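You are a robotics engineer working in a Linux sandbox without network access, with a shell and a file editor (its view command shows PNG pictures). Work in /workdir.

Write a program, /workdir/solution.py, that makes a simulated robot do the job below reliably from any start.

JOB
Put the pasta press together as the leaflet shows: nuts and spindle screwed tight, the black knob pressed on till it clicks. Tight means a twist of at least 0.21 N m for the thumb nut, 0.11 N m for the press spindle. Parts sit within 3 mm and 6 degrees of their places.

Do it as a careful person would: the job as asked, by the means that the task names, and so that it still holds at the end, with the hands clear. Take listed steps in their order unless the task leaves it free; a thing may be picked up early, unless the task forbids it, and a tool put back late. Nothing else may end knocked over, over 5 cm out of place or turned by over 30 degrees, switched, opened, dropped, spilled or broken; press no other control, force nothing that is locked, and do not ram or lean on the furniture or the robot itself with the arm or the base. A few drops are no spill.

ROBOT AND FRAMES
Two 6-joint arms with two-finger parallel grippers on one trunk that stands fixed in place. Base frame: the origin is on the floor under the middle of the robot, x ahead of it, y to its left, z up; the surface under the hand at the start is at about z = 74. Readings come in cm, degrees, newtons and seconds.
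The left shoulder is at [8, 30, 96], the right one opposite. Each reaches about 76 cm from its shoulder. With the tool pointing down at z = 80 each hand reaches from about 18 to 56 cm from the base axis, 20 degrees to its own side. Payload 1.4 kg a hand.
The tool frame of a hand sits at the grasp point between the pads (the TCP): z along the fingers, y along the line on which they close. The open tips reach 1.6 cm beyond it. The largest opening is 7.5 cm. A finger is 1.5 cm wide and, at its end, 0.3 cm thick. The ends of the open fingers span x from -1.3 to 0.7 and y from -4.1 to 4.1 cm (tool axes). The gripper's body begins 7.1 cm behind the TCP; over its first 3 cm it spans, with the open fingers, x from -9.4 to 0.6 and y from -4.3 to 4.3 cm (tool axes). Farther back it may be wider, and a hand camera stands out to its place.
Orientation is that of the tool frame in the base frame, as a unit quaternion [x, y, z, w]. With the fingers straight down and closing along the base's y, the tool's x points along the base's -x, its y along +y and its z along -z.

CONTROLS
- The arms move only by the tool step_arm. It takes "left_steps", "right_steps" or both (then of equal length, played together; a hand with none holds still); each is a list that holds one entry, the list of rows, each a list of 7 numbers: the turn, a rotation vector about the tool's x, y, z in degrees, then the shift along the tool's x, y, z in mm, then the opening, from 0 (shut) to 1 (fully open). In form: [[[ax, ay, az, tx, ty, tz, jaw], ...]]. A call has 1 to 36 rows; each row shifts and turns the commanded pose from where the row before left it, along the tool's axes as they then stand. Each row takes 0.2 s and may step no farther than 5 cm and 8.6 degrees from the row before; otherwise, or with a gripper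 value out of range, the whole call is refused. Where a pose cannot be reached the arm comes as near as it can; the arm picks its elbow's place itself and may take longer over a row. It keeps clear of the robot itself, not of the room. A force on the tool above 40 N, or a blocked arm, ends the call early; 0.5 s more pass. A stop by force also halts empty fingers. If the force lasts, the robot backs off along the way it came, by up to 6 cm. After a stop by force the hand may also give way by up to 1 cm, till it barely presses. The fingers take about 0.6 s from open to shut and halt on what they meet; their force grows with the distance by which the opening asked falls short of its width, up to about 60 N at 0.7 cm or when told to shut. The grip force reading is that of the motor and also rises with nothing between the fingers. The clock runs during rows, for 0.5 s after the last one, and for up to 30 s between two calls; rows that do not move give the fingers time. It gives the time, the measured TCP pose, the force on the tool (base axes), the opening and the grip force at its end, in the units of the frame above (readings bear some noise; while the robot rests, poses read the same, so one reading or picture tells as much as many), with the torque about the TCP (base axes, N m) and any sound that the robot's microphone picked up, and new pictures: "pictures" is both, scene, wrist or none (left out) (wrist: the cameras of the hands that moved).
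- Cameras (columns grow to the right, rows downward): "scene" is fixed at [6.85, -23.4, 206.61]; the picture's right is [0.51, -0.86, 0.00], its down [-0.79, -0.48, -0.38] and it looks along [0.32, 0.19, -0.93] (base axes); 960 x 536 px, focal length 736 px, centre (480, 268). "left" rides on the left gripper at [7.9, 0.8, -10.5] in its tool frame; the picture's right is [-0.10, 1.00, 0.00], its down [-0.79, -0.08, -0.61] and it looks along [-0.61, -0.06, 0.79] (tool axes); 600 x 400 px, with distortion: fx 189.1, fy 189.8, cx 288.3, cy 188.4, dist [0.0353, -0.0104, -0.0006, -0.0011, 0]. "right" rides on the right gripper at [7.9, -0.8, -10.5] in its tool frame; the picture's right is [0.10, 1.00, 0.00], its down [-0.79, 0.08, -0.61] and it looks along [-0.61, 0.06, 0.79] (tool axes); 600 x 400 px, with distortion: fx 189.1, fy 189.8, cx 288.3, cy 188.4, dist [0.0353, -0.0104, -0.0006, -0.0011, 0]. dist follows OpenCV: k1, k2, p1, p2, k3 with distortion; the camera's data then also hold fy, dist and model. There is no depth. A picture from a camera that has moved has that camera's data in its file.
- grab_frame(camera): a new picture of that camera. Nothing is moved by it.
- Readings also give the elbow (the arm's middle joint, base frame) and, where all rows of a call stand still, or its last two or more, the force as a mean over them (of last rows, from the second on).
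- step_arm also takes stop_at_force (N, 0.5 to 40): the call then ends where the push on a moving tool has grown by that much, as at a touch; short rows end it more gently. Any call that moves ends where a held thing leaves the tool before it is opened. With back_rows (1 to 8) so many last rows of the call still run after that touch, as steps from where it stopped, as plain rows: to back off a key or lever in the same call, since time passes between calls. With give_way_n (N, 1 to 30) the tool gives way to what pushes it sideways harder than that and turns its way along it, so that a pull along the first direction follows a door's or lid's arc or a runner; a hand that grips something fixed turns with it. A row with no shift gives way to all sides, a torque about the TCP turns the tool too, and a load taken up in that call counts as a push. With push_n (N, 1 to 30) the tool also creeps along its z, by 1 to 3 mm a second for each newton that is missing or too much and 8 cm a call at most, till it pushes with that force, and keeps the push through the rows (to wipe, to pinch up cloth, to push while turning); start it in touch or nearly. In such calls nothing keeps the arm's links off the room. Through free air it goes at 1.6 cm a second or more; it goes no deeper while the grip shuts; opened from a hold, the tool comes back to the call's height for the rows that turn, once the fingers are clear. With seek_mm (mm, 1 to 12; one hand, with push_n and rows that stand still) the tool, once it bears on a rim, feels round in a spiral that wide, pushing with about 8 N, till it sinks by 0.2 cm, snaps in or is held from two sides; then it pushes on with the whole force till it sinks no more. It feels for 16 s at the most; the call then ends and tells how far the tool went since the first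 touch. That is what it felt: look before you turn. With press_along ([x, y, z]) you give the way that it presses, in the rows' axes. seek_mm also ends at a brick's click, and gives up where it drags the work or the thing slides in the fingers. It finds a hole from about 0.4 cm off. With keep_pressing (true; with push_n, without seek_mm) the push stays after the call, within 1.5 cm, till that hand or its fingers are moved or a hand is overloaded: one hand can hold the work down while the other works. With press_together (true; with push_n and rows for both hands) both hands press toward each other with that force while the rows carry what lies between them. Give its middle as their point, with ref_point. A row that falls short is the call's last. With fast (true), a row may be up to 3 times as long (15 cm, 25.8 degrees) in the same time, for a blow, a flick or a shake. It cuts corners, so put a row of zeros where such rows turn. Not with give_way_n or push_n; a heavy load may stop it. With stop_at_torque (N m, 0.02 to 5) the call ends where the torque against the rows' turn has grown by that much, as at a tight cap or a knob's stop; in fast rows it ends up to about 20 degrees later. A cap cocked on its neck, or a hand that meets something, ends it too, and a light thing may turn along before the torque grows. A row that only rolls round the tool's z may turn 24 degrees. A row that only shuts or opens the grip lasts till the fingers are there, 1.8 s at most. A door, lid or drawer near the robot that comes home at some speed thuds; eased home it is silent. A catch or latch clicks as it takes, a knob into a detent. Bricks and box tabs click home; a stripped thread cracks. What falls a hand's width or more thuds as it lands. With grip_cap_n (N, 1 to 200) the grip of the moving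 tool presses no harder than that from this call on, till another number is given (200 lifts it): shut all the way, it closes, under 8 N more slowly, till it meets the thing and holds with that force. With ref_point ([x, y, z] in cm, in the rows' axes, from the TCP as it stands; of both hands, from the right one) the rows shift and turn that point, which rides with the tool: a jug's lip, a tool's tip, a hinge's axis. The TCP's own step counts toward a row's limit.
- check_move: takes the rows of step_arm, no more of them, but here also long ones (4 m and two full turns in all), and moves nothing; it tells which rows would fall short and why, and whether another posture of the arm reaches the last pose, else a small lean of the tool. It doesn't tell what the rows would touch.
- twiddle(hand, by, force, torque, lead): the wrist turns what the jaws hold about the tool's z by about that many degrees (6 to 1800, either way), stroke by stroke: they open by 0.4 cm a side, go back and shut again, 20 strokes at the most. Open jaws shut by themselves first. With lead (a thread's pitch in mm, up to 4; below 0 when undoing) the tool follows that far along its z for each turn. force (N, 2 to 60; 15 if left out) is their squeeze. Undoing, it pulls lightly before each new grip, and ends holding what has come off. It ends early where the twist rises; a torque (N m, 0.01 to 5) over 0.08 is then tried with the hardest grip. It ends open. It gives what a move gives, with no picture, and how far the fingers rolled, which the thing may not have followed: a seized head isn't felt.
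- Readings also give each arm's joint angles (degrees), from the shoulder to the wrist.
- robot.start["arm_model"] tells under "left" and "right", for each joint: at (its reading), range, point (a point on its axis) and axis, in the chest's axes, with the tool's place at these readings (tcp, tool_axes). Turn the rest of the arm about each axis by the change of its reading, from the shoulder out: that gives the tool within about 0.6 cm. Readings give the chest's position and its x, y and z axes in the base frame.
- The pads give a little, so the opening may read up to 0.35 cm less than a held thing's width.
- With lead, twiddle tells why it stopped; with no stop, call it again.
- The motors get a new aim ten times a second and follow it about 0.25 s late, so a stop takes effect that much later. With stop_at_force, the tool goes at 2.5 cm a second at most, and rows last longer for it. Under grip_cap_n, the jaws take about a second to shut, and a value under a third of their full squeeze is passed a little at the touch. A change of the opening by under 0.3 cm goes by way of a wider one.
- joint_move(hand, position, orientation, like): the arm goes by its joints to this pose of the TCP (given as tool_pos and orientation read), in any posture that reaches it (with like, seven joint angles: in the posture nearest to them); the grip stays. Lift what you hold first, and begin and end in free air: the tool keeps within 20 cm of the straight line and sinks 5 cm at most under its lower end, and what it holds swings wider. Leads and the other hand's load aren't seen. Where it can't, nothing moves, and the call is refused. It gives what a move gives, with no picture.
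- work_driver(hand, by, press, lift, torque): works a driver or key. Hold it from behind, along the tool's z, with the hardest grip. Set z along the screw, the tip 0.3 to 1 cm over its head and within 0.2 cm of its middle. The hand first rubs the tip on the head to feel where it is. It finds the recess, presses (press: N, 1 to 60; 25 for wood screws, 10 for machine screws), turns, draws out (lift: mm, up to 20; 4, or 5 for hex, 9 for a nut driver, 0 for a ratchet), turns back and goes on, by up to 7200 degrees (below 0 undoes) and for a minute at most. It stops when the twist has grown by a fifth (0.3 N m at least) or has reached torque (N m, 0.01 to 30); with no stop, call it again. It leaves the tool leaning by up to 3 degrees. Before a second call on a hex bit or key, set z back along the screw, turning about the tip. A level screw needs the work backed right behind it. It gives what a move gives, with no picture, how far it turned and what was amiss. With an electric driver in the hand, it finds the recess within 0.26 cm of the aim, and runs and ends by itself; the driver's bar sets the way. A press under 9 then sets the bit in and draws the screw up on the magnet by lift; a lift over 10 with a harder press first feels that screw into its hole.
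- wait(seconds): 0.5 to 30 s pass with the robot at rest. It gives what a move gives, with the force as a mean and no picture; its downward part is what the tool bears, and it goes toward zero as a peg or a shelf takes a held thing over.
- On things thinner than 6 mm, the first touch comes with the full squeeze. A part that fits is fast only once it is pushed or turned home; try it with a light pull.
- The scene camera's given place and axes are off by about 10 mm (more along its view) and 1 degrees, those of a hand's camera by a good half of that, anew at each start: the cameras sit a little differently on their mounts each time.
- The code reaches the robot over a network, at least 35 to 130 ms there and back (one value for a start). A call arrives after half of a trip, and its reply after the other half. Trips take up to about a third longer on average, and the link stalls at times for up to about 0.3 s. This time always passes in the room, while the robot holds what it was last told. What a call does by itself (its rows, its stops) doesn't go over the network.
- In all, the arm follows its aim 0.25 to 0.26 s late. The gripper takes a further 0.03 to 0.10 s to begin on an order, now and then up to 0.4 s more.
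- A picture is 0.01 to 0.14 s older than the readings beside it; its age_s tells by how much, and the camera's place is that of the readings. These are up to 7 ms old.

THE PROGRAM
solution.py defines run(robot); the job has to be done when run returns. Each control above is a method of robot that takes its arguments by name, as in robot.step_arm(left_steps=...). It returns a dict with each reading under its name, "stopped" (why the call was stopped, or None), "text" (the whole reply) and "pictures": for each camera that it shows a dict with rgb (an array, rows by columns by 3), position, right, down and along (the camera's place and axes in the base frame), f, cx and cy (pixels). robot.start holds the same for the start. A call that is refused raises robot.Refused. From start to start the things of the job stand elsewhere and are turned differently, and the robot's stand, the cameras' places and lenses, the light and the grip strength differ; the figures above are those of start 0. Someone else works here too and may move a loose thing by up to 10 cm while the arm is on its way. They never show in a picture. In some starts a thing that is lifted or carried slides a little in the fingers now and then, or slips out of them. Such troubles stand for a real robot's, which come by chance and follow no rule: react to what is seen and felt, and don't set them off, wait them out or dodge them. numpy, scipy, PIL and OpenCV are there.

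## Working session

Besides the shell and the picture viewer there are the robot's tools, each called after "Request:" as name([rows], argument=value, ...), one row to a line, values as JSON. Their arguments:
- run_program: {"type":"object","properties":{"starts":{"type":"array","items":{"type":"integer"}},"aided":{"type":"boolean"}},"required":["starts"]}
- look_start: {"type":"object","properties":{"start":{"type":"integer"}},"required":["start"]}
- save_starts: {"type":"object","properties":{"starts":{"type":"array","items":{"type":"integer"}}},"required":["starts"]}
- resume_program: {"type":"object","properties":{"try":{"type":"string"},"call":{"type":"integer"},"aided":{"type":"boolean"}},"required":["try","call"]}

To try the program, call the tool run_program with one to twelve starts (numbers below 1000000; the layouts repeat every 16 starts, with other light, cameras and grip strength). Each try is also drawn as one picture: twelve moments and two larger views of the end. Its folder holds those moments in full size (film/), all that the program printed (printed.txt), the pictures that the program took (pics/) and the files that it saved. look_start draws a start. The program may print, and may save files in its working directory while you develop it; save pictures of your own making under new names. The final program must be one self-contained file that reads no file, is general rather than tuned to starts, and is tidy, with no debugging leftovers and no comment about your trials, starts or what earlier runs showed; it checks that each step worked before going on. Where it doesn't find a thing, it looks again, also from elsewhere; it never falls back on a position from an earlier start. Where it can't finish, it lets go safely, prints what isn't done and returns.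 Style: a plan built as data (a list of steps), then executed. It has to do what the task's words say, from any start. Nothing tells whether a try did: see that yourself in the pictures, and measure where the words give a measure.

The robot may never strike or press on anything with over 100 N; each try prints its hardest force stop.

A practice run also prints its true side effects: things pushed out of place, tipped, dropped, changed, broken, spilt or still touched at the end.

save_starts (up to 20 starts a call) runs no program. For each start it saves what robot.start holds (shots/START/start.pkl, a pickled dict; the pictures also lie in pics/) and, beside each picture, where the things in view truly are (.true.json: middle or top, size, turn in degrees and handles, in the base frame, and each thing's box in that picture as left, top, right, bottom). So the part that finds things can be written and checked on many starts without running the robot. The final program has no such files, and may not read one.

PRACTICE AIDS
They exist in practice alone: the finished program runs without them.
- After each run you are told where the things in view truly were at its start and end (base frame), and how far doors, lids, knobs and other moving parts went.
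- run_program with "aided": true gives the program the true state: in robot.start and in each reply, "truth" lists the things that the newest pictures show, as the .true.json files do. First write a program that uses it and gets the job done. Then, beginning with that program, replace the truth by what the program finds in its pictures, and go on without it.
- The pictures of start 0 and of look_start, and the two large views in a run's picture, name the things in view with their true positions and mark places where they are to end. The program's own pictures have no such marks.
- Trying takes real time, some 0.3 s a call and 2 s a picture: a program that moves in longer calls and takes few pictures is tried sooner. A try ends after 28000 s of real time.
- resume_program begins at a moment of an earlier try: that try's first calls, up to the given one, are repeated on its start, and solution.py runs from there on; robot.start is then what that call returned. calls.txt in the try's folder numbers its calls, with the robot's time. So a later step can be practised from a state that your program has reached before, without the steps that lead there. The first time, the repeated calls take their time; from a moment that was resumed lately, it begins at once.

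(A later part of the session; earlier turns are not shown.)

```bash
cd /workdir && ls && ls src tmp old | head -150 && wc -l src/*
```

```text
build.py
old
pics
runs
shots
solution.py
src
start0
tmp
old:
i_job.py
solution_040.py
src_029
src_033
src_040
x_collect.py
x_dev.py
x_exp.py
x_fric.py
x_grip.py
x_run.py

src:
a_geom.py
b_shapes.py
c_models.py
d_picture.py
e_world.py
f_find.py
g_plan.py
h_hands.py
header.txt
i_eyes.py
j_tasks.py
k_run.py
x_dev.py
x_run.py

tmp:
G.py
a.png
b_032_start1_786.pkl
b_032_start1_802.pkl
b_032_start5_638.pkl
b_032_start5_661.pkl
b_036_start4_75.pkl
b_039_start17_111.pkl
b_039_start17_84.pkl
b_039_start20_179.pkl
b_039_start20_200.pkl
b_039_start2_212.pkl
b_039_start6_267.pkl
b_039_start6_292.pkl
b_039_start6_379.pkl
b_039_start8_105.pkl
b_039_start8_74.pkl
b_039_start8_89.pkl
ba.pkl
ba.py
barend.py
bench.py
bench2.py
bench3.py
bench_1.txt
bench_2.txt
bench_3.txt
bench_old.txt
body.py
calls.pkl
cmd.py
cmd2.py
collect.py
crop.py
d73.py
dbg.py
dev.py
dev.sh
dieall.py
dietop.py
dr.py
e66.py
ed.py
ev.sh
ex2.py
exl.py
f0.txt
f1.txt
f2.txt
fake.py
fallen.py
fallen2.py
ffit.py
fing.pkl
fk.out
fk.sh
fview.py
jj.py
k1.py
k2.py
k3.py
k4.py
leaf.png
ledge.py
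lf.py
lg.sh
limb.py
log.txt
ly.py
m0.png
m1.png
m2.png
m2.py
m3.png
m3.py
mo.py
mont.py
o0.txt
o1
o1.txt
o2
off.py
p66.pkl
p66.py
path.py
plate.py
post.py
q0.jpg
q1.jpg
q2.jpg
q3.jpg
q4.jpg
q5.jpg
r1.txt
r2.txt
resid.py
rp.py
slide.py
slips.py
sub.py
t1.py
t10.py
t11.py
t12.py
t13.py
t14.py
t15.py
t2.py
t3.py
t4.py
t5.py
t6.py
t7.py
t8.py
t9.py
tr.py
   123 src/a_geom.py
   129 src/b_shapes.py
    82 src/c_models.py
   142 src/d_picture.py
   257 src/e_world.py
   204 src/f_find.py
   151 src/g_plan.py
   152 src/h_hands.py
     8 src/header.txt
   179 src/i_eyes.py
   586 src/j_tasks.py
    56 src/k_run.py
   111 src/x_dev.py
     2 src/x_run.py
  2182 total
```

```bash
cd /workdir && cat src/header.txt src/a_geom.py src/b_shapes.py src/c_models.py
```

```text
"""Puts the pasta press together: die, barrel, piston, yoke, two thumb nuts, spindle, wheel and knob.

The arms' readings are too coarse for the fits, so the outlines of the parts are matched to the pictures of both
hands' cameras, and one filter keeps the poses of the parts together with the errors of the arms. One hand works
while the other one watches. PLAN, near the end, lists the steps; each checks its result and is tried again if it fails.

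Lengths are in cm, angles in degrees and forces in N unless said otherwise. Poses are 4 x 4 matrices.
"""
import numpy as np
import cv2
from scipy.spatial.transform import Rotation

UP = np.array([0.0, 0.0, 1.0])
DOWN = np.diag([-1.0, 1.0, -1.0])
SIDE = {"left": -1.0, "right": 1.0}
OTHER = {"left": "right", "right": "left"}


def rot(vector):
    """Rotation matrix of a rotation vector in radians."""
    return cv2.Rodrigues(np.asarray(vector, float))[0]


def rotvec(matrix):
    return Rotation.from_matrix(matrix).as_rotvec()


def turn(axis, degrees):
    return rot(np.eye(3)["xyz".index(axis)] * np.radians(degrees))


def frame(R=np.eye(3), p=(0.0, 0.0, 0.0)):
    T = np.eye(4)
    T[:3, :3], T[:3, 3] = R, p
    return T


def inv(T):
    return frame(T[:3, :3].T, -T[:3, :3].T @ T[:3, 3])


def apply(T, points):
    return np.asarray(points, float) @ T[:3, :3].T + T[:3, 3]


def shifted(T, by):
    return frame(T[:3, :3], T[:3, 3] + by)


def twist(v):
    """The pose that a small turn v[:3] and shift v[3:] lead to."""
    return frame(rot(v[:3]), v[3:])


def untwist(T):
    return np.r_[rotvec(T[:3, :3]), T[:3, 3]]


def adjoint(T):
    """Carries a small turn and shift from the frame T into the frame that T is given in."""
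    A = np.zeros((6, 6))
    A[:3, :3] = A[3:, 3:] = T[:3, :3]
    A[3:, :3] = np.cross(T[:3, 3], T[:3, :3].T).T
    return A


def unit(v):
    return v / np.maximum(np.linalg.norm(v, axis=-1, keepdims=True), 1e-12)


def azimuth(v):
    return np.degrees(np.arctan2(v[1], v[0]))


def wrap(degrees, period=360.0):
    return (degrees + period / 2) % period - period / 2


def tool_pose(point, heading, lean):
    """Tool pose with level closing line, the fingers leaning out along the heading."""
    return frame(turn("z", heading) @ turn("y", -lean) @ DOWN, point)


def heading_of(pose):
    return azimuth(pose[:3, 1]) - 90


UPPER_ARM, FOREARM, FOREARM_BEND, WRIST = 26.4, 25.224, 13.762, 7.4
WRIST_IN_TOOL = np.array([-4.4, 0.0, -16.63])
JOINT_RANGE = np.array([[-148, 173], [-88, 118], [2, 175], [-88, 88], [2, 178], [-118, 118]], float)


def arm_root(hand):
    return np.array([6.0, -30.0 * SIDE[hand], 96.0])


def forward(hand, q):
    """Tool pose, and a point on and the direction of each joint's axis."""
    s = SIDE[hand]
    Z = turn("z", s * q[0])
    ray = lambda a: Z @ [np.sin(np.radians(a)), 0.0, np.cos(np.radians(a))]
    shoulder = arm_root(hand) + 2.0 * Z[:, 0]
    elbow = shoulder + UPPER_ARM * ray(q[1])
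    wrist = elbow + FOREARM * ray(q[1] + q[2] - FOREARM_BEND)
    centre = wrist + WRIST * ray(q[1] + q[2] + q[3])
    A = Z @ turn("y", q[1] + q[2] + q[3] - 180)
    R = A @ turn("x", -s * (q[4] - 90)) @ DOWN @ turn("z", s * q[5])
    points = np.array([arm_root(hand), shoulder, elbow, wrist, centre, centre])
    axes = np.array([s * UP, Z[:, 1], Z[:, 1], Z[:, 1], -s * A[:, 0], s * R[:, 2]])
    return frame(R, centre - R @ WRIST_IN_TOOL), points, axes


def inverse(hand, T):
    """Joint angles for a tool pose, or None where it is too far."""
    s = SIDE[hand]
    centre = apply(T, WRIST_IN_TOOL) - arm_root(hand)
    yaw = np.degrees(np.arctan2(centre[1], centre[0]))
    R = turn("z", -yaw) @ T[:3, :3]
    pitch = np.arctan2(R[0, 2], R[2, 2]) % (2 * np.pi)
    side = np.degrees(np.arcsin(np.clip(R[1, 2], -1, 1)))
    rest = (turn("y", np.degrees(pitch) - 180) @ turn("x", side) @ DOWN).T @ R
    roll = np.degrees(np.arctan2(rest[1, 0], rest[0, 0]))
    x = np.hypot(centre[0], centre[1]) - 2.0 - WRIST * np.sin(pitch)
    z = centre[2] - WRIST * np.cos(pitch)
    c = (x * x + z * z - UPPER_ARM ** 2 - FOREARM ** 2) / (2 * UPPER_ARM * FOREARM)
    if abs(c) > 1:
        return None
    bend = np.arccos(c)
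    lift = np.arctan2(x, z) - np.arctan2(FOREARM * np.sin(bend), UPPER_ARM + FOREARM * c)
    lift, elbow = np.degrees(lift), np.degrees(bend) + FOREARM_BEND
    return np.array([s * yaw, lift, elbow, np.degrees(pitch) - lift - elbow, 90 - s * side, s * roll])
from a_geom import *  # build:drop
from scipy.spatial import ConvexHull

ROOM, GREEN, RED, BRASS, WHITE, BLACK, STEEL, POST, RIM, HOLLOW, BORE, GLARE, BLOCK, PAPER, HIDDEN = range(15)
GRAZING = 0.2  # Brass mirrors the room where the sine of the angle of sight is below this.


class Lathe:
    """A solid of revolution. Its profile of (radius, height) runs up the outside."""

    def __init__(self, profile, paint, at=(0.0, 0.0)):
        self.profile = np.array(profile, float)
        self.paint = np.broadcast_to(paint, len(profile) - 1)
        self.at = np.array([at[0], at[1], 0.0])
        low, high = self.profile[:, 1].min(), self.profile[:, 1].max()
        self.centre = self.at + UP * (low + high) / 2
        self.radius = np.hypot(self.profile[:, 0].max(), (high - low) / 2)

    def faces(self):
        return zip(self.profile[:-1], self.profile[1:], self.paint)

    def hit(self, eye, rays):
        """Distance along each ray to the solid, and the paint that is met."""
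        o = eye - self.at
        best, paint = np.full(len(rays), np.inf), np.zeros(len(rays), int)
        with np.errstate(all="ignore"):
            for (r0, z0), (r1, z1), colour in self.faces():
                if z0 == z1:
                    t = (z0 - o[2]) / rays[:, 2]
                    r = np.hypot(o[0] + t * rays[:, 0], o[1] + t * rays[:, 1])
                    found = [(t, (r - r0) * (r - r1) <= 0)]
                else:
                    slope = (r1 - r0) / (z1 - z0)
                    e, k = r0 + slope * (o[2] - z0), slope * rays[:, 2]
                    a = rays[:, 0] ** 2 + rays[:, 1] ** 2 - k * k
                    b = rays[:, :2] @ o[:2] - e * k
                    root = np.sqrt(b * b - a * (o[:2] @ o[:2] - e * e))
                    found = [(t, (o[2] + t * rays[:, 2] - z0) * (o[2] + t * rays[:, 2] - z1) <= 0)
                             for t in ((-b - root) / a, (-b + root) / a)]
                glares = (colour == BRASS) & (r1 < r0) & (z0 == z1) & (rays[:, 2] > -GRAZING)
                for t, inside in found:
                    nearer = inside & (t > 0) & (t < best)
                    best[nearer], paint[nearer] = t[nearer], np.where(glares[nearer], GLARE, colour)
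        return best, paint

    def edges(self, eye, step):
        """Points on the rims and on the outline seen from the eye, with their tangents."""
        o = eye - self.at
        for r, z in self.profile:
            if r > 0:
                a = np.linspace(0, 2 * np.pi, max(8, int(2 * np.pi * r / step)), endpoint=False)
                c, s = np.cos(a), np.sin(a)
                yield self.at + np.c_[r * c, r * s, z + 0 * a], np.c_[-s, c, 0 * a]
        for (r0, z0), (r1, z1), _ in self.faces():
            if z1 > z0:
                c = (r0 + (r1 - r0) * (o[2] - z0) / (z1 - z0)) / max(np.hypot(o[0], o[1]), 1e-6)
                for a in np.arctan2(o[1], o[0]) + np.array([-1, 1]) * np.arccos(c) if abs(c) < 1 else ():
                    out = np.array([np.cos(a), np.sin(a), 0.0])
                    yield along(self.at + r0 * out + z0 * UP, self.at + r1 * out + z1 * UP, step)

    def distance(self, points):
        """Distance of points from the solid, below zero inside it."""
        d = points - self.at
        q = np.c_[np.hypot(d[:, 0], d[:, 1]), d[:, 2]]
        best, inside = np.full(len(q), np.inf), np.zeros(len(q), bool)
        for a, b in zip(self.profile, np.roll(self.profile, -1, 0)):
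            if a[0] > 0 or b[0] > 0:
                t = np.clip((q - a) @ (b - a) / max((b - a) @ (b - a), 1e-9), 0, 1)
                best = np.minimum(best, np.linalg.norm(q - a - t[:, None] * (b - a), axis=1))
            if a[1] != b[1]:
                t = (q[:, 1] - a[1]) / (b[1] - a[1])
                inside ^= ((a[1] > q[:, 1]) != (b[1] > q[:, 1])) & (q[:, 0] < a[0] + t * (b[0] - a[0]))
        return np.where(inside, -best, best)


class Hull:
    """A convex solid, given by its corners."""

    def __init__(self, corners, paint):
        self.corners, self.paint = np.array(corners, float), paint
        hull = ConvexHull(self.corners)
        self.planes = np.unique(hull.equations.round(6), axis=0)
        self.lines = [sorted(set(hull.simplices[i]) & set(hull.simplices[j]))
                      for i, others in enumerate(hull.neighbors) for j in others
                      if i < j and hull.equations[i, :3] @ hull.equations[j, :3] < 0.999]
        self.centre = (self.corners.min(0) + self.corners.max(0)) / 2
        self.radius = np.linalg.norm(self.corners - self.centre, axis=1).max()

    def hit(self, eye, rays):
        rate = rays @ self.planes[:, :3].T
        t = -(self.planes[:, :3] @ eye + self.planes[:, 3]) / np.where(rate == 0, 1e-12, rate)
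        enter = np.where(rate < 0, t, -np.inf).max(1)
        leave = np.where(rate >= 0, t, np.inf).min(1)
        return np.where((enter < leave) & (enter > 0), enter, np.inf), np.full(len(rays), self.paint)

    def edges(self, eye, step):
        for i, j in self.lines if self.paint not in (PAPER, HIDDEN) else ():
            yield along(self.corners[i], self.corners[j], step)

    def distance(self, points):
        return (points @ self.planes[:, :3].T + self.planes[:, 3]).max(1)


def along(a, b, step):
    n = max(1, int(np.linalg.norm(b - a) / step))
    return a + np.outer((np.arange(n) + 0.5) / n, b - a), np.tile(unit(b - a), (n, 1))


def box(x, y, z, paint, yaw=0.0):
    return Hull(np.array([(a, b, c) for a in x for b in y for c in z]) @ turn("z", yaw).T, paint)


def rod(radius, low, high, paint, at=(0.0, 0.0)):
    return Lathe([(0, low), (radius, low), (radius, high), (0, high)], paint, at)


def cast(bodies, eye, rays):
    """What each ray meets first among bodies, given as (solids, pose): distance, paint, body."""
    depth, paint, owner = np.full(len(rays), np.inf), np.zeros(len(rays), int), np.full(len(rays), -1)
    for index, (solids, pose) in enumerate(bodies):
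        o, d = apply(inv(pose), eye), rays @ pose[:3, :3]
        for solid in solids:
            to = solid.centre - o
            near = np.flatnonzero(to @ to - np.maximum(d @ to, 0) ** 2 < solid.radius ** 2)
            if len(near):
                t, colour = solid.hit(o, d[near])
                first = t < depth[near]
                depth[near[first]], paint[near[first]], owner[near[first]] = t[first], colour[first], index
    return depth, paint, owner
from b_shapes import *  # build:drop

POST_Y, POST_TOP, SEAT_FLOOR, SEAT_RIM, STAND_FLOOR = 5.2, 17.65, 4.95, 5.65, 0.8
SHAPES = {
    "base": [Hull([(x * (5.39 - cut), y * (8.9 - cut), z) for x in (-1, 1) for y in (-1, 1)
                   for cut, z in ((0.09, 0), (0, 0.09), (0, 1.21), (0.09, 1.3))], GREEN),
             box((-3.39, 3.39), (-6.77, 6.77), (3.82, SEAT_FLOOR), GREEN),
             Lathe([(3.2, SEAT_FLOOR), (3.2, SEAT_RIM), (2.4, SEAT_RIM), (2.4, SEAT_FLOOR)], GREEN)]
            + [solid for y in (-POST_Y, POST_Y) for solid in
               (rod(1.0, 1.3, 3.82, GREEN, (0, y)), rod(0.39, SEAT_FLOOR, POST_TOP, POST, (0, y)))],
    "die": [Lathe([(0, 0), (2.15, 0), (2.3, 0.15), (2.3, 1.82), (2.15, 1.97), (0, 1.97)], BRASS)],
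    "barrel": [Lathe([(2.35, 0), (2.79, 0), (2.79, 8.45), (2.35, 8.45), (2.35, 0)], [STEEL, STEEL, RIM, BORE])],
    "piston": [Lathe([(0, 0), (2.28, 0), (2.28, 1.5), (1.1, 1.5), (1.1, 4.17), (0, 4.17)], WHITE)],
    "yoke": [box((-1.8, 1.8), (-6.9, 6.9), (0, 1.8), RED),
             Lathe([(1.5, 1.8), (1.5, 2.15), (0.86, 2.15), (0, 2.15)], [BRASS, BRASS, HOLLOW])]
            + [Lathe([(0.45, 1.805), (0, 1.805)], HOLLOW, (0, y)) for y in (-POST_Y, POST_Y)]
            + [Lathe([(0, -0.005), (r, -0.005)], HOLLOW, (0, y)) for r, y in ((0.45, -POST_Y), (0.86, 0), (0.45, POST_Y))],
    "nut": [Lathe([(0, 0), (0.9, 0), (0.9, 0.34), (1.48, 0.34), (1.48, 1.6), (0.42, 1.6), (0, 1.6)], [BRASS] * 5 + [HOLLOW])],
    "spindle": [Lathe([(0, 0), (0.62, 0), (0.77, 0.15), (0.77, 5.0), (1.4, 5.0), (1.4, 7.55), (0.76, 7.55), (0.76, 9.7),
                       (0.4, 9.9), (0.4, 10.95), (0, 10.95)], STEEL)],
    "stand": [box((-2.98, 2.98), (-2.98, 2.98), (0, 3.55), BLOCK)],
    "wheel": [Lathe([(3.85, 0), (4.53, 0), (4.68, 0.15), (4.68, 0.78), (4.53, 0.93), (3.85, 0.93), (3.7, 0.78),
                     (3.7, 0.15), (3.85, 0)], RED),
              Lathe([(0, 0), (1.39, 0), (1.39, 2.29), (0.7, 2.29), (0, 2.29)], [RED, RED, RED, HOLLOW])]
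             + [box((-3.8, 3.8), (-0.33, 0.33), (0.15, 0.78), RED, a) for a in (0, 60, 120)],
    "knob": [Lathe([(0, 0), (1.09, 0), (1.09, 1.62), (0.69, 2.07), (0, 2.07)], BLACK)],
    "leaflet": [Hull([(x, y, z) for x, z in ((0, 0), (9.2, 26.5), (18.4, 0)) for y in (-21, 21)], PAPER)],
    "leaflet's foot": [Hull([(0.35 * z + x, y, z) for x in (0, 0.2) for y in (-21, 21) for z in (0, 7)], WHITE)],
}
PAINT = {"base": GREEN, "die": BRASS, "barrel": STEEL, "piston": WHITE, "yoke": RED, "nut": BRASS,
         "spindle": STEEL, "stand": BLOCK, "wheel": RED, "knob": BLACK, "leaflet's foot": WHITE}
WEIGHT = {"die": 2.1, "barrel": 3.7, "piston": 0.4, "yoke": 2.3, "nut": 0.7, "spindle": 2.0, "wheel": 1.2, "knob": 0.1}
# How far the axis of a fallen part may be tilted where it comes to rest, by itself or propped against something.
FALLEN_TILTS = {"die": [90, 180], "barrel": [90], "piston": [90, 114], "yoke": [8, 30, 90, 180], "nut": [90, 180],
                "spindle": [90], "wheel": [180], "knob": [90, 180]}
PROPPED_TILTS = [25, 50, 70, 110, 130, 155]
TURN_PERIOD = {"base": 180, "yoke": 180, "stand": 90, "wheel": 60}

PINCH = np.array([-0.3, 0.0, 0.9])
# A finger in three levels, tip first: tool z, x of its two edges, thickness.
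FINGER_LEVELS = [(1.32, 0.32, -0.85, 0.27), (-1.45, 0.32, -3.25, 0.76), (-4.27, 0.32, -6.3, 1.92)]


def finger(side):
    rings = [[(x, side * y, z) for x in (near, far) for y in (0, thick)] for z, near, far, thick in FINGER_LEVELS]
    return [Hull(rings[0] + rings[1], BLACK), Hull(rings[1] + rings[2], BLACK),
            Hull([(x, side * y, z) for z, xs in ((-4.27, (0.5, -6.5)), (-6.2, (0.8, -9.2)), (-7.6, (0.8, -9.4)))
                  for x in xs for y in (-0.1, 2.3)], HIDDEN)]


JAW_LEVELS = [(1.6, 0.7, -1.3, 0.35), (-0.8, 0.7, -2.9, 0.75), (-2.7, 0.7, -5.0, 1.55), (-3.9, 0.7, -6.4, 1.7),
              (-5.2, 0.7, -9.4, 2.55), (-7.6, 0.7, -9.4, 2.6)]
FINGERS = {side: finger(side) for side in (-1, 1)}
PALM = [box((-9.6, 0.8), (-4.4, 4.4), (-10.1, -6.0), HIDDEN), box((-13.0, -0.9), (-3.9, 3.9), (-21.0, -10.1), HIDDEN)]
BOOM = [Hull([(x, y, z) for x, z in ((-1, -12.2), (-1, -10.8), (9, -9.7), (11, -12), (9, -14)) for y in (-2.3, 2.3)], HIDDEN)]
MARK = {"base": (0, 0, 3.5), "die": (0, 0, 1), "barrel": (0, 0, 8.4), "piston": (0, 0, 1.5), "yoke": (0, 3.2, 1), "nut": (0, 0, 0.8),
        "spindle": (0, 0, 7), "stand": (0, 0, 2), "wheel": (0, 0, 0.8), "knob": (0, 0, 1), "leaflet's foot": (1, 0, 3)}


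def skin(solids, step=0.8):
    """Points spread over the edges and round faces of some solids."""
    points = []
    for solid in solids:
        if isinstance(solid, Hull):
            points += [solid.corners] + [along(*solid.corners[line], step)[0] for line in solid.lines]
            continue
        for a, b, _ in solid.faces():
            for r, z in np.linspace(a, b, 2 + int(np.linalg.norm(b - a) / step)):
                angle = np.linspace(0, 2 * np.pi, 6 + int(5 * r / step), endpoint=False)
                points.append(solid.at + np.c_[r * np.cos(angle), r * np.sin(angle), z + 0 * angle])
    return np.unique(np.vstack(points).round(3), axis=0)


SKIN = {kind: skin(solids) for kind, solids in SHAPES.items()}
MIDDLE = {kind: points.max(0) * UP / 2 for kind, points in SKIN.items()}
RADIUS = {kind: np.linalg.norm(points - MIDDLE[kind], axis=1).max() for kind, points in SKIN.items()}


def resting(kind, towards, tilt, spin=0):
    """The pose of a part that touches the table, its middle over the origin and its axis tilted towards an azimuth."""
    R = turn("z", towards) @ turn("y", tilt) @ turn("z", spin)
    return frame(R, [*-R[:2] @ MIDDLE[kind], -(SKIN[kind] @ R[2]).min()])
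```

```bash
cd /workdir && cat src/d_picture.py src/e_world.py
```

```text
from c_models import *  # build:drop

TABLE_Z = 74.0
WOOD_RGB = np.array([175.0, 130.0, 85.0])
SCORED = (GREEN, RED, BRASS, WHITE, BLACK, HOLLOW)


def ramp(value, low, high):
    return np.clip((value - low) / (high - low), 0.0, 1.0)


class Picture:
    """A camera picture with its lens, its given pose and a colour score for each paint."""

    def __init__(self, data):
        self.rgb = np.asarray(data["rgb"], np.float32)
        self.focal = np.array([data["f"], data.get("fy", data["f"])], float)
        self.middle = np.array([data["cx"], data["cy"]], float) - 0.5
        self.dist = np.asarray(data["dist"] if data.get("dist") is not None else np.zeros(5), float)
        axes = Rotation.from_matrix(np.c_[data["right"], data["down"], data["along"]]).as_matrix()
        self.given = frame(axes, data["position"])
        self.size = np.array(self.rgb.shape[1::-1])
        self.grade()

    def project(self, points):
        depth = np.maximum(points[..., 2], 1e-3)
        x, y = np.clip(points[..., 0] / depth, -9, 9), np.clip(points[..., 1] / depth, -9, 9)
        (k1, k2, p1, p2, k3), (fx, fy), (cx, cy) = self.dist.tolist(), self.focal.tolist(), self.middle.tolist()
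        r2 = np.minimum(x * x + y * y, 5.0)
        scale = 1 + r2 * (k1 + r2 * (k2 + r2 * k3)) + 2 * (p1 * y + p2 * x)
        return np.stack([(x * scale + p2 * r2) * fx + cx, (y * scale + p1 * r2) * fy + cy], -1)

    def rays(self, pixels):
        flat = ((np.asarray(pixels, float) - self.middle) / self.focal).reshape(-1, 1, 2)
        flat = cv2.undistortPoints(flat, np.eye(3), self.dist).reshape(-1, 2)
        return unit(np.c_[flat, np.ones(len(flat))])

    def shows(self, pixels, margin=0.0):
        half = (self.size - 1) / 2
        return (np.abs(pixels[..., 0] - half[0]) <= half[0] - margin) & (np.abs(pixels[..., 1] - half[1]) <= half[1] - margin)

    def grade(self):
        """Balance the colours on the wooden table top and score every pixel for each paint."""
        spots = np.array([(x, y, TABLE_Z) for x in np.arange(25, 70, 1.5) for y in np.arange(-50, 42, 1.5)])
        pixels = self.project(apply(inv(self.given), spots))
        colours = sample(self.rgb, pixels[self.shows(pixels)][None])[0] if self.shows(pixels).any() else np.zeros((0, 3))
        colours = colours[(colours[:, 0] > 1.12 * colours[:, 1]) & (colours[:, 1] > 1.15 * colours[:, 2])]
        colours = colours[colours[:, 1] > 60]
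        if len(colours) > 30:
            self.rgb = self.rgb * (WOOD_RGB / np.median(colours, 0)).astype(np.float32)
        r, g, b = np.moveaxis(np.log(cv2.GaussianBlur(self.rgb, (0, 0), 0.6) + 8.0), 2, 0)
        u, v = r - g, g - b
        level = np.exp(np.maximum(r, g))
        self.score = np.zeros((HIDDEN + 1,) + self.rgb.shape[:2], np.float32)
        self.score[ROOM] = ramp(np.abs(u - 0.32), 0.2, 0.12) * ramp(np.abs(v - 0.42), 0.26, 0.15) * ramp(level, 55, 100)
        self.score[GREEN] = ramp(-u, 0.02, 0.2) * ramp(level, 170, 140)
        self.score[RED] = ramp(u - v, 0.2, 0.45) * ramp(u, 0.4, 0.6)
        self.score[BRASS] = ramp(v, 0.52, 0.68) * ramp(v - u, 0.0, 0.15)
        self.score[WHITE] = ramp(u + v, 0.45, 0.3) * ramp(level, 105, 135)
        self.score[BLACK] = ramp(level, 105, 80) * ramp(u + v, 0.7, 0.5) * ramp(u, -0.2, -0.05)
        self.score[HOLLOW] = ramp(level, 130, 80)
        self.steely = ramp(u + v, 0.9, 0.2).astype(np.float32)
        self.grey = (ramp(u + v, 0.68, 0.48) * ramp(level, 45, 70)).astype(np.float32)


def sample(image, pixels):
    pixels = np.ascontiguousarray(pixels, np.float32)
    return cv2.remap(image, pixels, None, cv2.INTER_LINEAR, borderMode=cv2.BORDER_REPLICATE)


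class Outline:
    """Visible points on the borders between paints, as a camera should see them."""

    def __init__(self, picture, camera, bodies, wanted):
        eye, to_camera = camera[:3, 3], inv(camera)
        parts = [(np.zeros(0, int), np.zeros((0, 3)), np.zeros((0, 3)), np.zeros((0, 3)), np.zeros(0, int))]
        for index in wanted:
            solids, pose = bodies[index]
            o, T = apply(inv(pose), eye), to_camera @ pose
            for k, solid in enumerate(solids):
                step = 2.0 * max(np.linalg.norm(solid.centre - o), 8.0) / picture.focal[0]
                for points, tangents in solid.edges(o, step):
                    parts.append((np.full(len(points), index), points, apply(T, points), tangents @ T[:3, :3].T, np.full(len(points), k)))
        self.body, self.local, self.seen, tangents, self.solid = (np.concatenate(column) for column in zip(*parts))
        self.pixel = picture.project(self.seen)
        self.normal = unit(picture.project(self.seen + 0.01 * tangents) - self.pixel)[:, ::-1] * [1, -1]
        self.keep((self.seen[:, 2] > 2.0) & picture.shows(self.pixel, 4))
        self.inner = self.outer = np.zeros(len(self.body), int)
        self.clear = np.zeros(len(self.body), bool)
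        if not len(self.body):
            return
        offsets = np.array([-2.6, -1.2, -0.15, 0.15, 1.2, 2.6])
        rays = picture.rays(self.pixel + offsets[:, None, None] * self.normal) @ camera[:3, :3].T
        depth, paint, owner = (a.reshape(len(offsets), -1) for a in cast(bodies, eye, rays))
        distance = np.linalg.norm(self.seen, axis=1)
        flip = np.where(owner[2] == owner[3], np.abs(depth[3] - distance) < np.abs(depth[2] - distance),
                        owner[3] == self.body)
        self.normal[flip] *= -1
        depth, paint, owner = (np.where(flip, a[::-1], a) for a in (depth, paint, owner))
        self.inner, self.outer = paint[2], paint[3]
        self.clear = (paint[0] == paint[2]) & (paint[5] == paint[3])
        self.keep((owner[2] == self.body) & (np.abs(depth[2] - distance) < 0.03 * distance)
                  & (depth[3] > 0.985 * distance) & (paint[2] != paint[3]) & (paint[1] == paint[2])
                  & (paint[4] == paint[3]) & (paint != HIDDEN).all(0) & ((paint[2] != WHITE) | (paint[3] != PAPER))
                  & ((paint[2] != GLARE) | (owner[3] == self.body)))
        self.keep(np.sort(np.unique(self.pixel // 2, axis=0, return_index=True)[1]))

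    def keep(self, which):
        for name, value in vars(self).items():
            setattr(self, name, value[which])

    def match(self, picture, spread):
        """For each point, how far along its normal the picture has that border, and how plainly."""
        reach = np.ceil(min(3 * spread.max(), 24.0)) + 4
        s = np.arange(-reach, reach + 0.25, 0.5)
        line = self.pixel[:, None] + s[:, None] * self.normal[:, None]
        across = self.normal[:, None, ::-1] * [1, -1]
        colour = sum(sample(picture.rgb, line + k * across) for k in (-0.8, 0, 0.8)) / 3
        cell = np.clip(np.rint(line).astype(int), 0, picture.size - 1)
        first, second = (picture.score[paint[:, None], cell[..., 1], cell[..., 0]] for paint in (self.inner, self.outer))
        before, after = (lambda a: a[:, :-8]), (lambda a: a[:, 8:])
        jump = after(colour) - before(colour)
        slope = cv2.sepFilter2D(colour, -1, np.array([-1, -2, -1.7, 0, 1.7, 2, 1]) / 8.7, np.ones(1))[:, 4:-4]
        strength = np.maximum((slope * unit(jump)).sum(2), 0)
        fit = np.maximum(before(first) - after(first), after(second) - before(second))
        plain = ~np.isin(self.inner, SCORED) & ~np.isin(self.outer, SCORED)
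        fit = np.where(plain[:, None], 0.5, fit)
        quality = np.maximum(fit, 0) * strength / (strength + 6.0)
        peak = np.zeros(strength.shape, bool)
        peak[:, 1:-1] = (strength[:, 1:-1] >= strength[:, :-2]) & (strength[:, 1:-1] > strength[:, 2:])
        s = s[4:-4]
        merit = peak * quality * np.sqrt(strength) * np.exp(-0.25 * (s / spread[:, None]) ** 2) * (np.abs(s) <= 3 * spread[:, None])
        rows, at = np.arange(len(merit)), np.clip(merit.argmax(1), 1, len(s) - 2)
        a, b, c = ((slope[rows, at + k] * unit(jump[rows, at])).sum(1) for k in (-1, 0, 1))
        offset = s[at] + 0.5 * np.clip(0.5 * (a - c) / np.minimum(a - 2 * b + c, -1e-6), -1, 1)
        return offset, np.where(merit[rows, at] > 0, quality[rows, at], 0.0)

    def leverage(self, picture):
        """Pixels along the normal for a turn and a shift of each point in the camera's frame."""
        pull = np.stack([((picture.project(self.seen + 1e-3 * axis) - self.pixel) * self.normal).sum(1)
                         for axis in np.eye(3)], 1) / 1e-3
        return np.c_[np.cross(self.seen, pull), pull]
from d_picture import *  # build:drop


def variances(degrees, cm):
    return np.r_[np.radians(np.broadcast_to(degrees, 3)), np.broadcast_to(cm, 3)] ** 2


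class Link:
    """A frame whose pose on its parent is known only as well as the world's covariance says."""

    def __init__(self, world, parent=None, variance=np.zeros(6)):
        self.world, self.parent, self.local = world, parent, np.eye(4)
        self.slot = slice(len(world.cov), len(world.cov) + len(variance))
        world.cov = np.pad(world.cov, (0, len(variance)))
        world.cov[self.slot, self.slot] = np.diag(variance)
        world.links.append(self)

    @property
    def pose(self):
        return self.local if self.parent is None else self.parent.pose @ self.local

    def own_jacobian(self):
        return adjoint(self.pose)

    def jacobian(self):
        J = np.zeros((6, len(self.world.cov))) if self.parent is None else self.parent.jacobian()
        J[:, self.slot] = self.own_jacobian()
        return J

    def nudge(self, change, undo=False):
        self.local = self.local @ (inv(twist(change)) if undo else twist(change))

    def loosen(self, degrees, cm, keep=1.0, about=np.eye(4)):
        cov = self.world.cov
        cov[self.slot] *= keep
        cov[:, self.slot] *= keep
        cov[self.slot, self.slot] += adjoint(about) * variances(degrees, cm) @ adjoint(about).T

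    def put(self, pose, degrees, cm, parent=None):
        self.parent, self.local = parent, pose if parent is None else inv(parent.pose) @ pose
        self.loosen(degrees, cm, keep=0.0)


class Thing(Link):
    """A part of the press, its base or the spindle's stand."""

    def __init__(self, world, name):
        super().__init__(world)
        self.kind = name.split()[-1]
        self.solids = SHAPES[self.kind]
        self.known = self.disturbed = self.mounted = False
        self.missed_at = []

    def loosen_on_table(self, degrees, cm):
        """Where a thing rests, it slides sideways and turns about the upright."""
        self.loosen((0, 0, degrees), (cm, cm, 0), about=frame(self.pose[:3, :3].T, MARK[self.kind] * UP))

    def put_on_table(self, pose, doubt=1.0):
        self.put(pose, 0, 0)
        self.loosen_on_table(5 * doubt, 0.4 * doubt)

    def loosen_in_hand(self, degrees, cm):
        """Between the pads a part slides along them and swivels about their line, and does little else."""
        self.loosen(degrees * np.array([0.3, 1, 0.3]), cm * np.array([1, 0.3, 1]), about=inv(self.local) @ frame(p=PINCH))


class Arm(Link):
    """An arm with the errors of its readings: joint offsets, and a tilt and shift of the shoulder."""

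    def __init__(self, world, hand):
        super().__init__(world, world.trunk, np.r_[np.radians([2.2] * 6 + [0.8] * 2), [1.2] * 3] ** 2)
        self.hand, self.errors, self.tied = hand, np.zeros(11), False
        self.tool = Link(world, self, variances(0.3, 0.15))
        self.camera = Link(world, self.tool, variances(0.5, 0.35))
        self.read, self.joints, self.opening = np.eye(4), None, 0.0

    def shoulder(self):
        root = frame(p=arm_root(self.hand))
        return root @ twist(np.insert(self.errors[6:], 2, 0.0)) @ inv(root)

    def nudge(self, change, undo=False):
        self.errors = self.errors + (-change if undo else change)
        true, self.points, self.axes = forward(self.hand, self.joints + np.degrees(self.errors[:6]))
        self.local = self.shoulder() @ true @ inv(forward(self.hand, self.joints)[0]) @ self.read

    def own_jacobian(self):
        joints = np.c_[self.axes, np.cross(self.points, self.axes)].T
        root = np.delete(adjoint(frame(p=arm_root(self.hand))), 2, axis=1)
        return adjoint(self.parent.pose @ self.shoulder()) @ np.c_[joints, root]

    def follow(self, read, joints, opening):
        """Take over a new reading. What was learnt of the joints' play fades as they move."""
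        travel = np.inf if self.joints is None else np.abs(joints - self.joints).sum()
        self.read, self.joints, self.opening = read, joints, opening
        self.nudge(0.0)
        keep = np.exp(-travel / 60.0) * (0.85 if travel > 0.25 else 0.995)
        self.tool.local = twist(untwist(self.tool.local) * np.exp(-travel / 60.0))
        self.tool.loosen(0.3 * np.sqrt(1 - keep ** 2), 0.15 * np.sqrt(1 - keep ** 2), keep)

    def joints_for(self, pose):
        """The joint readings at which the tool truly has this pose, or None if it is too far."""
        q = inverse(self.hand, inv(self.parent.pose @ self.shoulder()) @ pose @ inv(self.tool.local))
        return None if q is None else q - np.degrees(self.errors[:6])

    def joints_now(self):
        q = self.joints_for(self.tool.pose)
        return q if q is not None and np.abs(q - self.joints).max() < 5 else self.joints

    def pose_at(self, joints):
        return self.parent.pose @ self.shoulder() @ forward(self.hand, joints + np.degrees(self.errors[:6]))[0] @ self.tool.local

    def root(self):
        return apply(self.parent.pose, arm_root(self.hand))

    def bearing(self, point):
        return azimuth(point - self.root())

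    def gap_to_trunk(self, pose):
        return apply(inv(self.parent.pose) @ pose, [WRIST_IN_TOOL, self.camera.local[:3, 3]])[:, 0].min() - 20.3

    def limbs(self, pose):
        """Points along the middle of the forearm and of the wrist's housings, with the tool at this pose."""
        joints = self.joints_for(pose)
        _, points, axes = forward(self.hand, self.joints if joints is None else joints)
        elbow, wrist, centre = points[2:5]
        nose = -6.5 * SIDE[self.hand] * axes[4]
        return apply(self.parent.pose, [*np.linspace(elbow, wrist, 7)[2:], centre, centre + nose, (centre + wrist) / 2 + nose])

    def fingers(self):
        return [(FINGERS[side], self.tool.pose @ frame(p=(0, side * self.opening / 2, 0))) for side in (-1, 1)]


class View:
    """A hand's picture, the reading that goes with it, and what fitting it to the world gave."""

    def __init__(self, arm, data):
        self.arm, self.picture = arm, Picture(data)
        self.reading = (arm.read, arm.joints, arm.opening)
        self.camera, self.support = arm.camera.pose, {}

    def in_sight(self, thing):
        return self.support.get(thing, (0, 0))[1] >= 30


def agreement(thing, *supports):
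    """The share of a thing's outline that some views bear out; little of it in sight counts against it."""
    good, seen = np.sum([support.get(thing, (0, 0)) for support in supports], axis=0)
    return good / max(seen, 18)


class World:
    """Where everything is, in the frame of the press's base, kept by a Kalman filter on outlines."""

    def __init__(self, names):
        self.cov, self.links = np.zeros((0, 0)), []
        self.trunk = Link(self)
        self.trunk.local = frame(p=-TABLE_Z * UP)
        self.arms = {hand: Arm(self, hand) for hand in SIDE}
        self.things = {name: Thing(self, name) for name in names}
        self.random = np.random.default_rng(0)

    def known(self):
        return [thing for thing in self.things.values() if thing.known]

    def loose(self):
        return [thing for thing in self.things.values() if thing.kind in WEIGHT and not thing.mounted and thing.parent is None]

    def held(self, hand):
        return [thing for thing in self.known() if thing.parent is self.arms[hand].tool]

    def gap(self, thing, pose, without=()):
        """How far a part at this pose keeps from the other things, below zero where it reaches into one."""
        points = apply(pose, SKIN[thing.kind])
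        return min(solid.distance(apply(inv(other.pose), points)).min()
                   for other in self.known() if other not in (thing, *without) for solid in other.solids)

    def nudge(self, change, undo=False):
        for link in self.links:
            link.nudge(change[link.slot], undo)

    def scene(self, arm):
        """The bodies before a hand's camera, and the links of those whose outlines are fitted."""
        other = self.arms[OTHER[arm.hand]]
        bodies = [(thing.solids, thing.pose) for thing in self.known()] + arm.fingers() + other.fingers()
        bodies += [(PALM, arm.tool.pose), (PALM + BOOM, other.tool.pose)]
        return bodies, self.known() + [arm.tool] * 2 + [other.tool] * 2 * len(self.held(other.hand))

    def settle(self, view, change, ignored):
        """Pull the outlines onto the picture from a first guess; the world is left as it was."""
        camera, picture, size = view.arm.camera, view.picture, len(self.cov)
        widest = 8.0
        while True:
            self.nudge(change)
            bodies, links = self.scene(view.arm)
            outline = Outline(picture, camera.pose, bodies, range(len(links)))
            relative = [adjoint(inv(camera.pose)) @ (link.jacobian() - camera.jacobian()) for link in links]
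            self.nudge(change, undo=True)
            groups = [(links[i], relative[i], outline.body == i) for i in np.unique(outline.body)]
            lever = outline.leverage(picture)
            A = np.zeros((len(lever), size))
            for _, J, own in groups:
                A[own] = lever[own] @ J
            coarse = np.maximum(1.0, 15.0 / np.linalg.norm(outline.seen, axis=1))
            spread = np.minimum(np.sqrt((A @ self.cov * A).sum(1) + 0.6 * coarse ** 2), widest * coarse)
            offset, quality = outline.match(picture, spread)
            trust = (quality > 0.1) * np.minimum(quality / 0.5, 1) * np.where(outline.clear, 1.0, 0.4)
            bias = np.c_[0.15 * outline.normal, np.full(len(lever), 0.25)] * coarse[:, None]
            wanted, error = offset + A @ change, offset
            for scale in (1.0, 0.6, 0.45):
                H, g = np.zeros((size, size)), np.zeros(size)
                weight = trust / (1 + (error / (scale * spread)) ** 2) / (0.3 * spread ** 2 + 0.1)
                for link, J, own in groups:
                    if link not in ignored and np.mean(trust[own] > 0) > 0.3:
                        L, B, w = np.c_[lever[own], wanted[own]], bias[own], weight[own]
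                        M = L.T * w @ L - L.T * w @ B @ np.linalg.solve(B.T * w @ B + np.eye(3), B.T * w @ L)
                        H += J.T @ M[:6, :6] @ J
                        g += J.T @ M[:6, 6]
                cov = np.linalg.solve(np.eye(size) + self.cov @ H, self.cov)
                change = cov @ g
                error = wanted - A @ change
            if widest <= 0.8:
                break
            widest = (spread / coarse).max()
            widest = max(0.8, widest * (0.85 if np.abs((error - offset) / coarse).max() > 0.5 * widest else 0.5))
        agrees = (quality > 0.1) & (np.abs(error) < coarse)
        support = {link: (0, 0) for link in links}
        for link, _, own in groups:
            support[link] = (support[link][0] + agrees[own].sum(), support[link][1] + own.sum())
        return change, (cov + cov.T) / 2, support

    def fit(self, view, guess=None, tries=1, need=None, least=0.55):
        """Learn from a view, unless it fails to show the needed thing. What it does not bear out has no say."""
        guess = np.zeros(len(self.cov)) if guess is None else guess
        starts = [guess] + [self.random.multivariate_normal(guess, 0.3 * self.cov, check_valid="ignore") for _ in range(tries - 1)]
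        results = [self.settle(view, start, ()) for start in starts]
        change, cov, support = max(results, key=lambda result: sum(good for good, _ in result[2].values()))
        doubted = [link for link, (good, seen) in support.items() if 0 < good < 0.4 * seen]
        if doubted:
            change, cov, support = self.settle(view, change, doubted)
        view.support = support
        if need is not None and agreement(need, support) < least:
            return False
        self.nudge(change)
        self.cov, view.camera = cov, view.arm.camera.pose
        return True

    def guess(self, view, thing, seen):
        """The likeliest change that puts a thing about where it was seen, in the camera's frame."""
        camera = view.arm.camera
        J = adjoint(inv(thing.pose)) @ (thing.jacobian() - camera.jacobian())
        miss = untwist(inv(thing.pose) @ camera.pose @ seen)
        return self.cov @ J.T @ np.linalg.solve(J @ self.cov @ J.T + np.diag(variances(4.0, 0.4)), miss)

    def recall(self, view):
        """Set an arm to the reading at which a view was taken."""
        view.arm.follow(*view.reading)
        view.camera = view.arm.camera.pose
```

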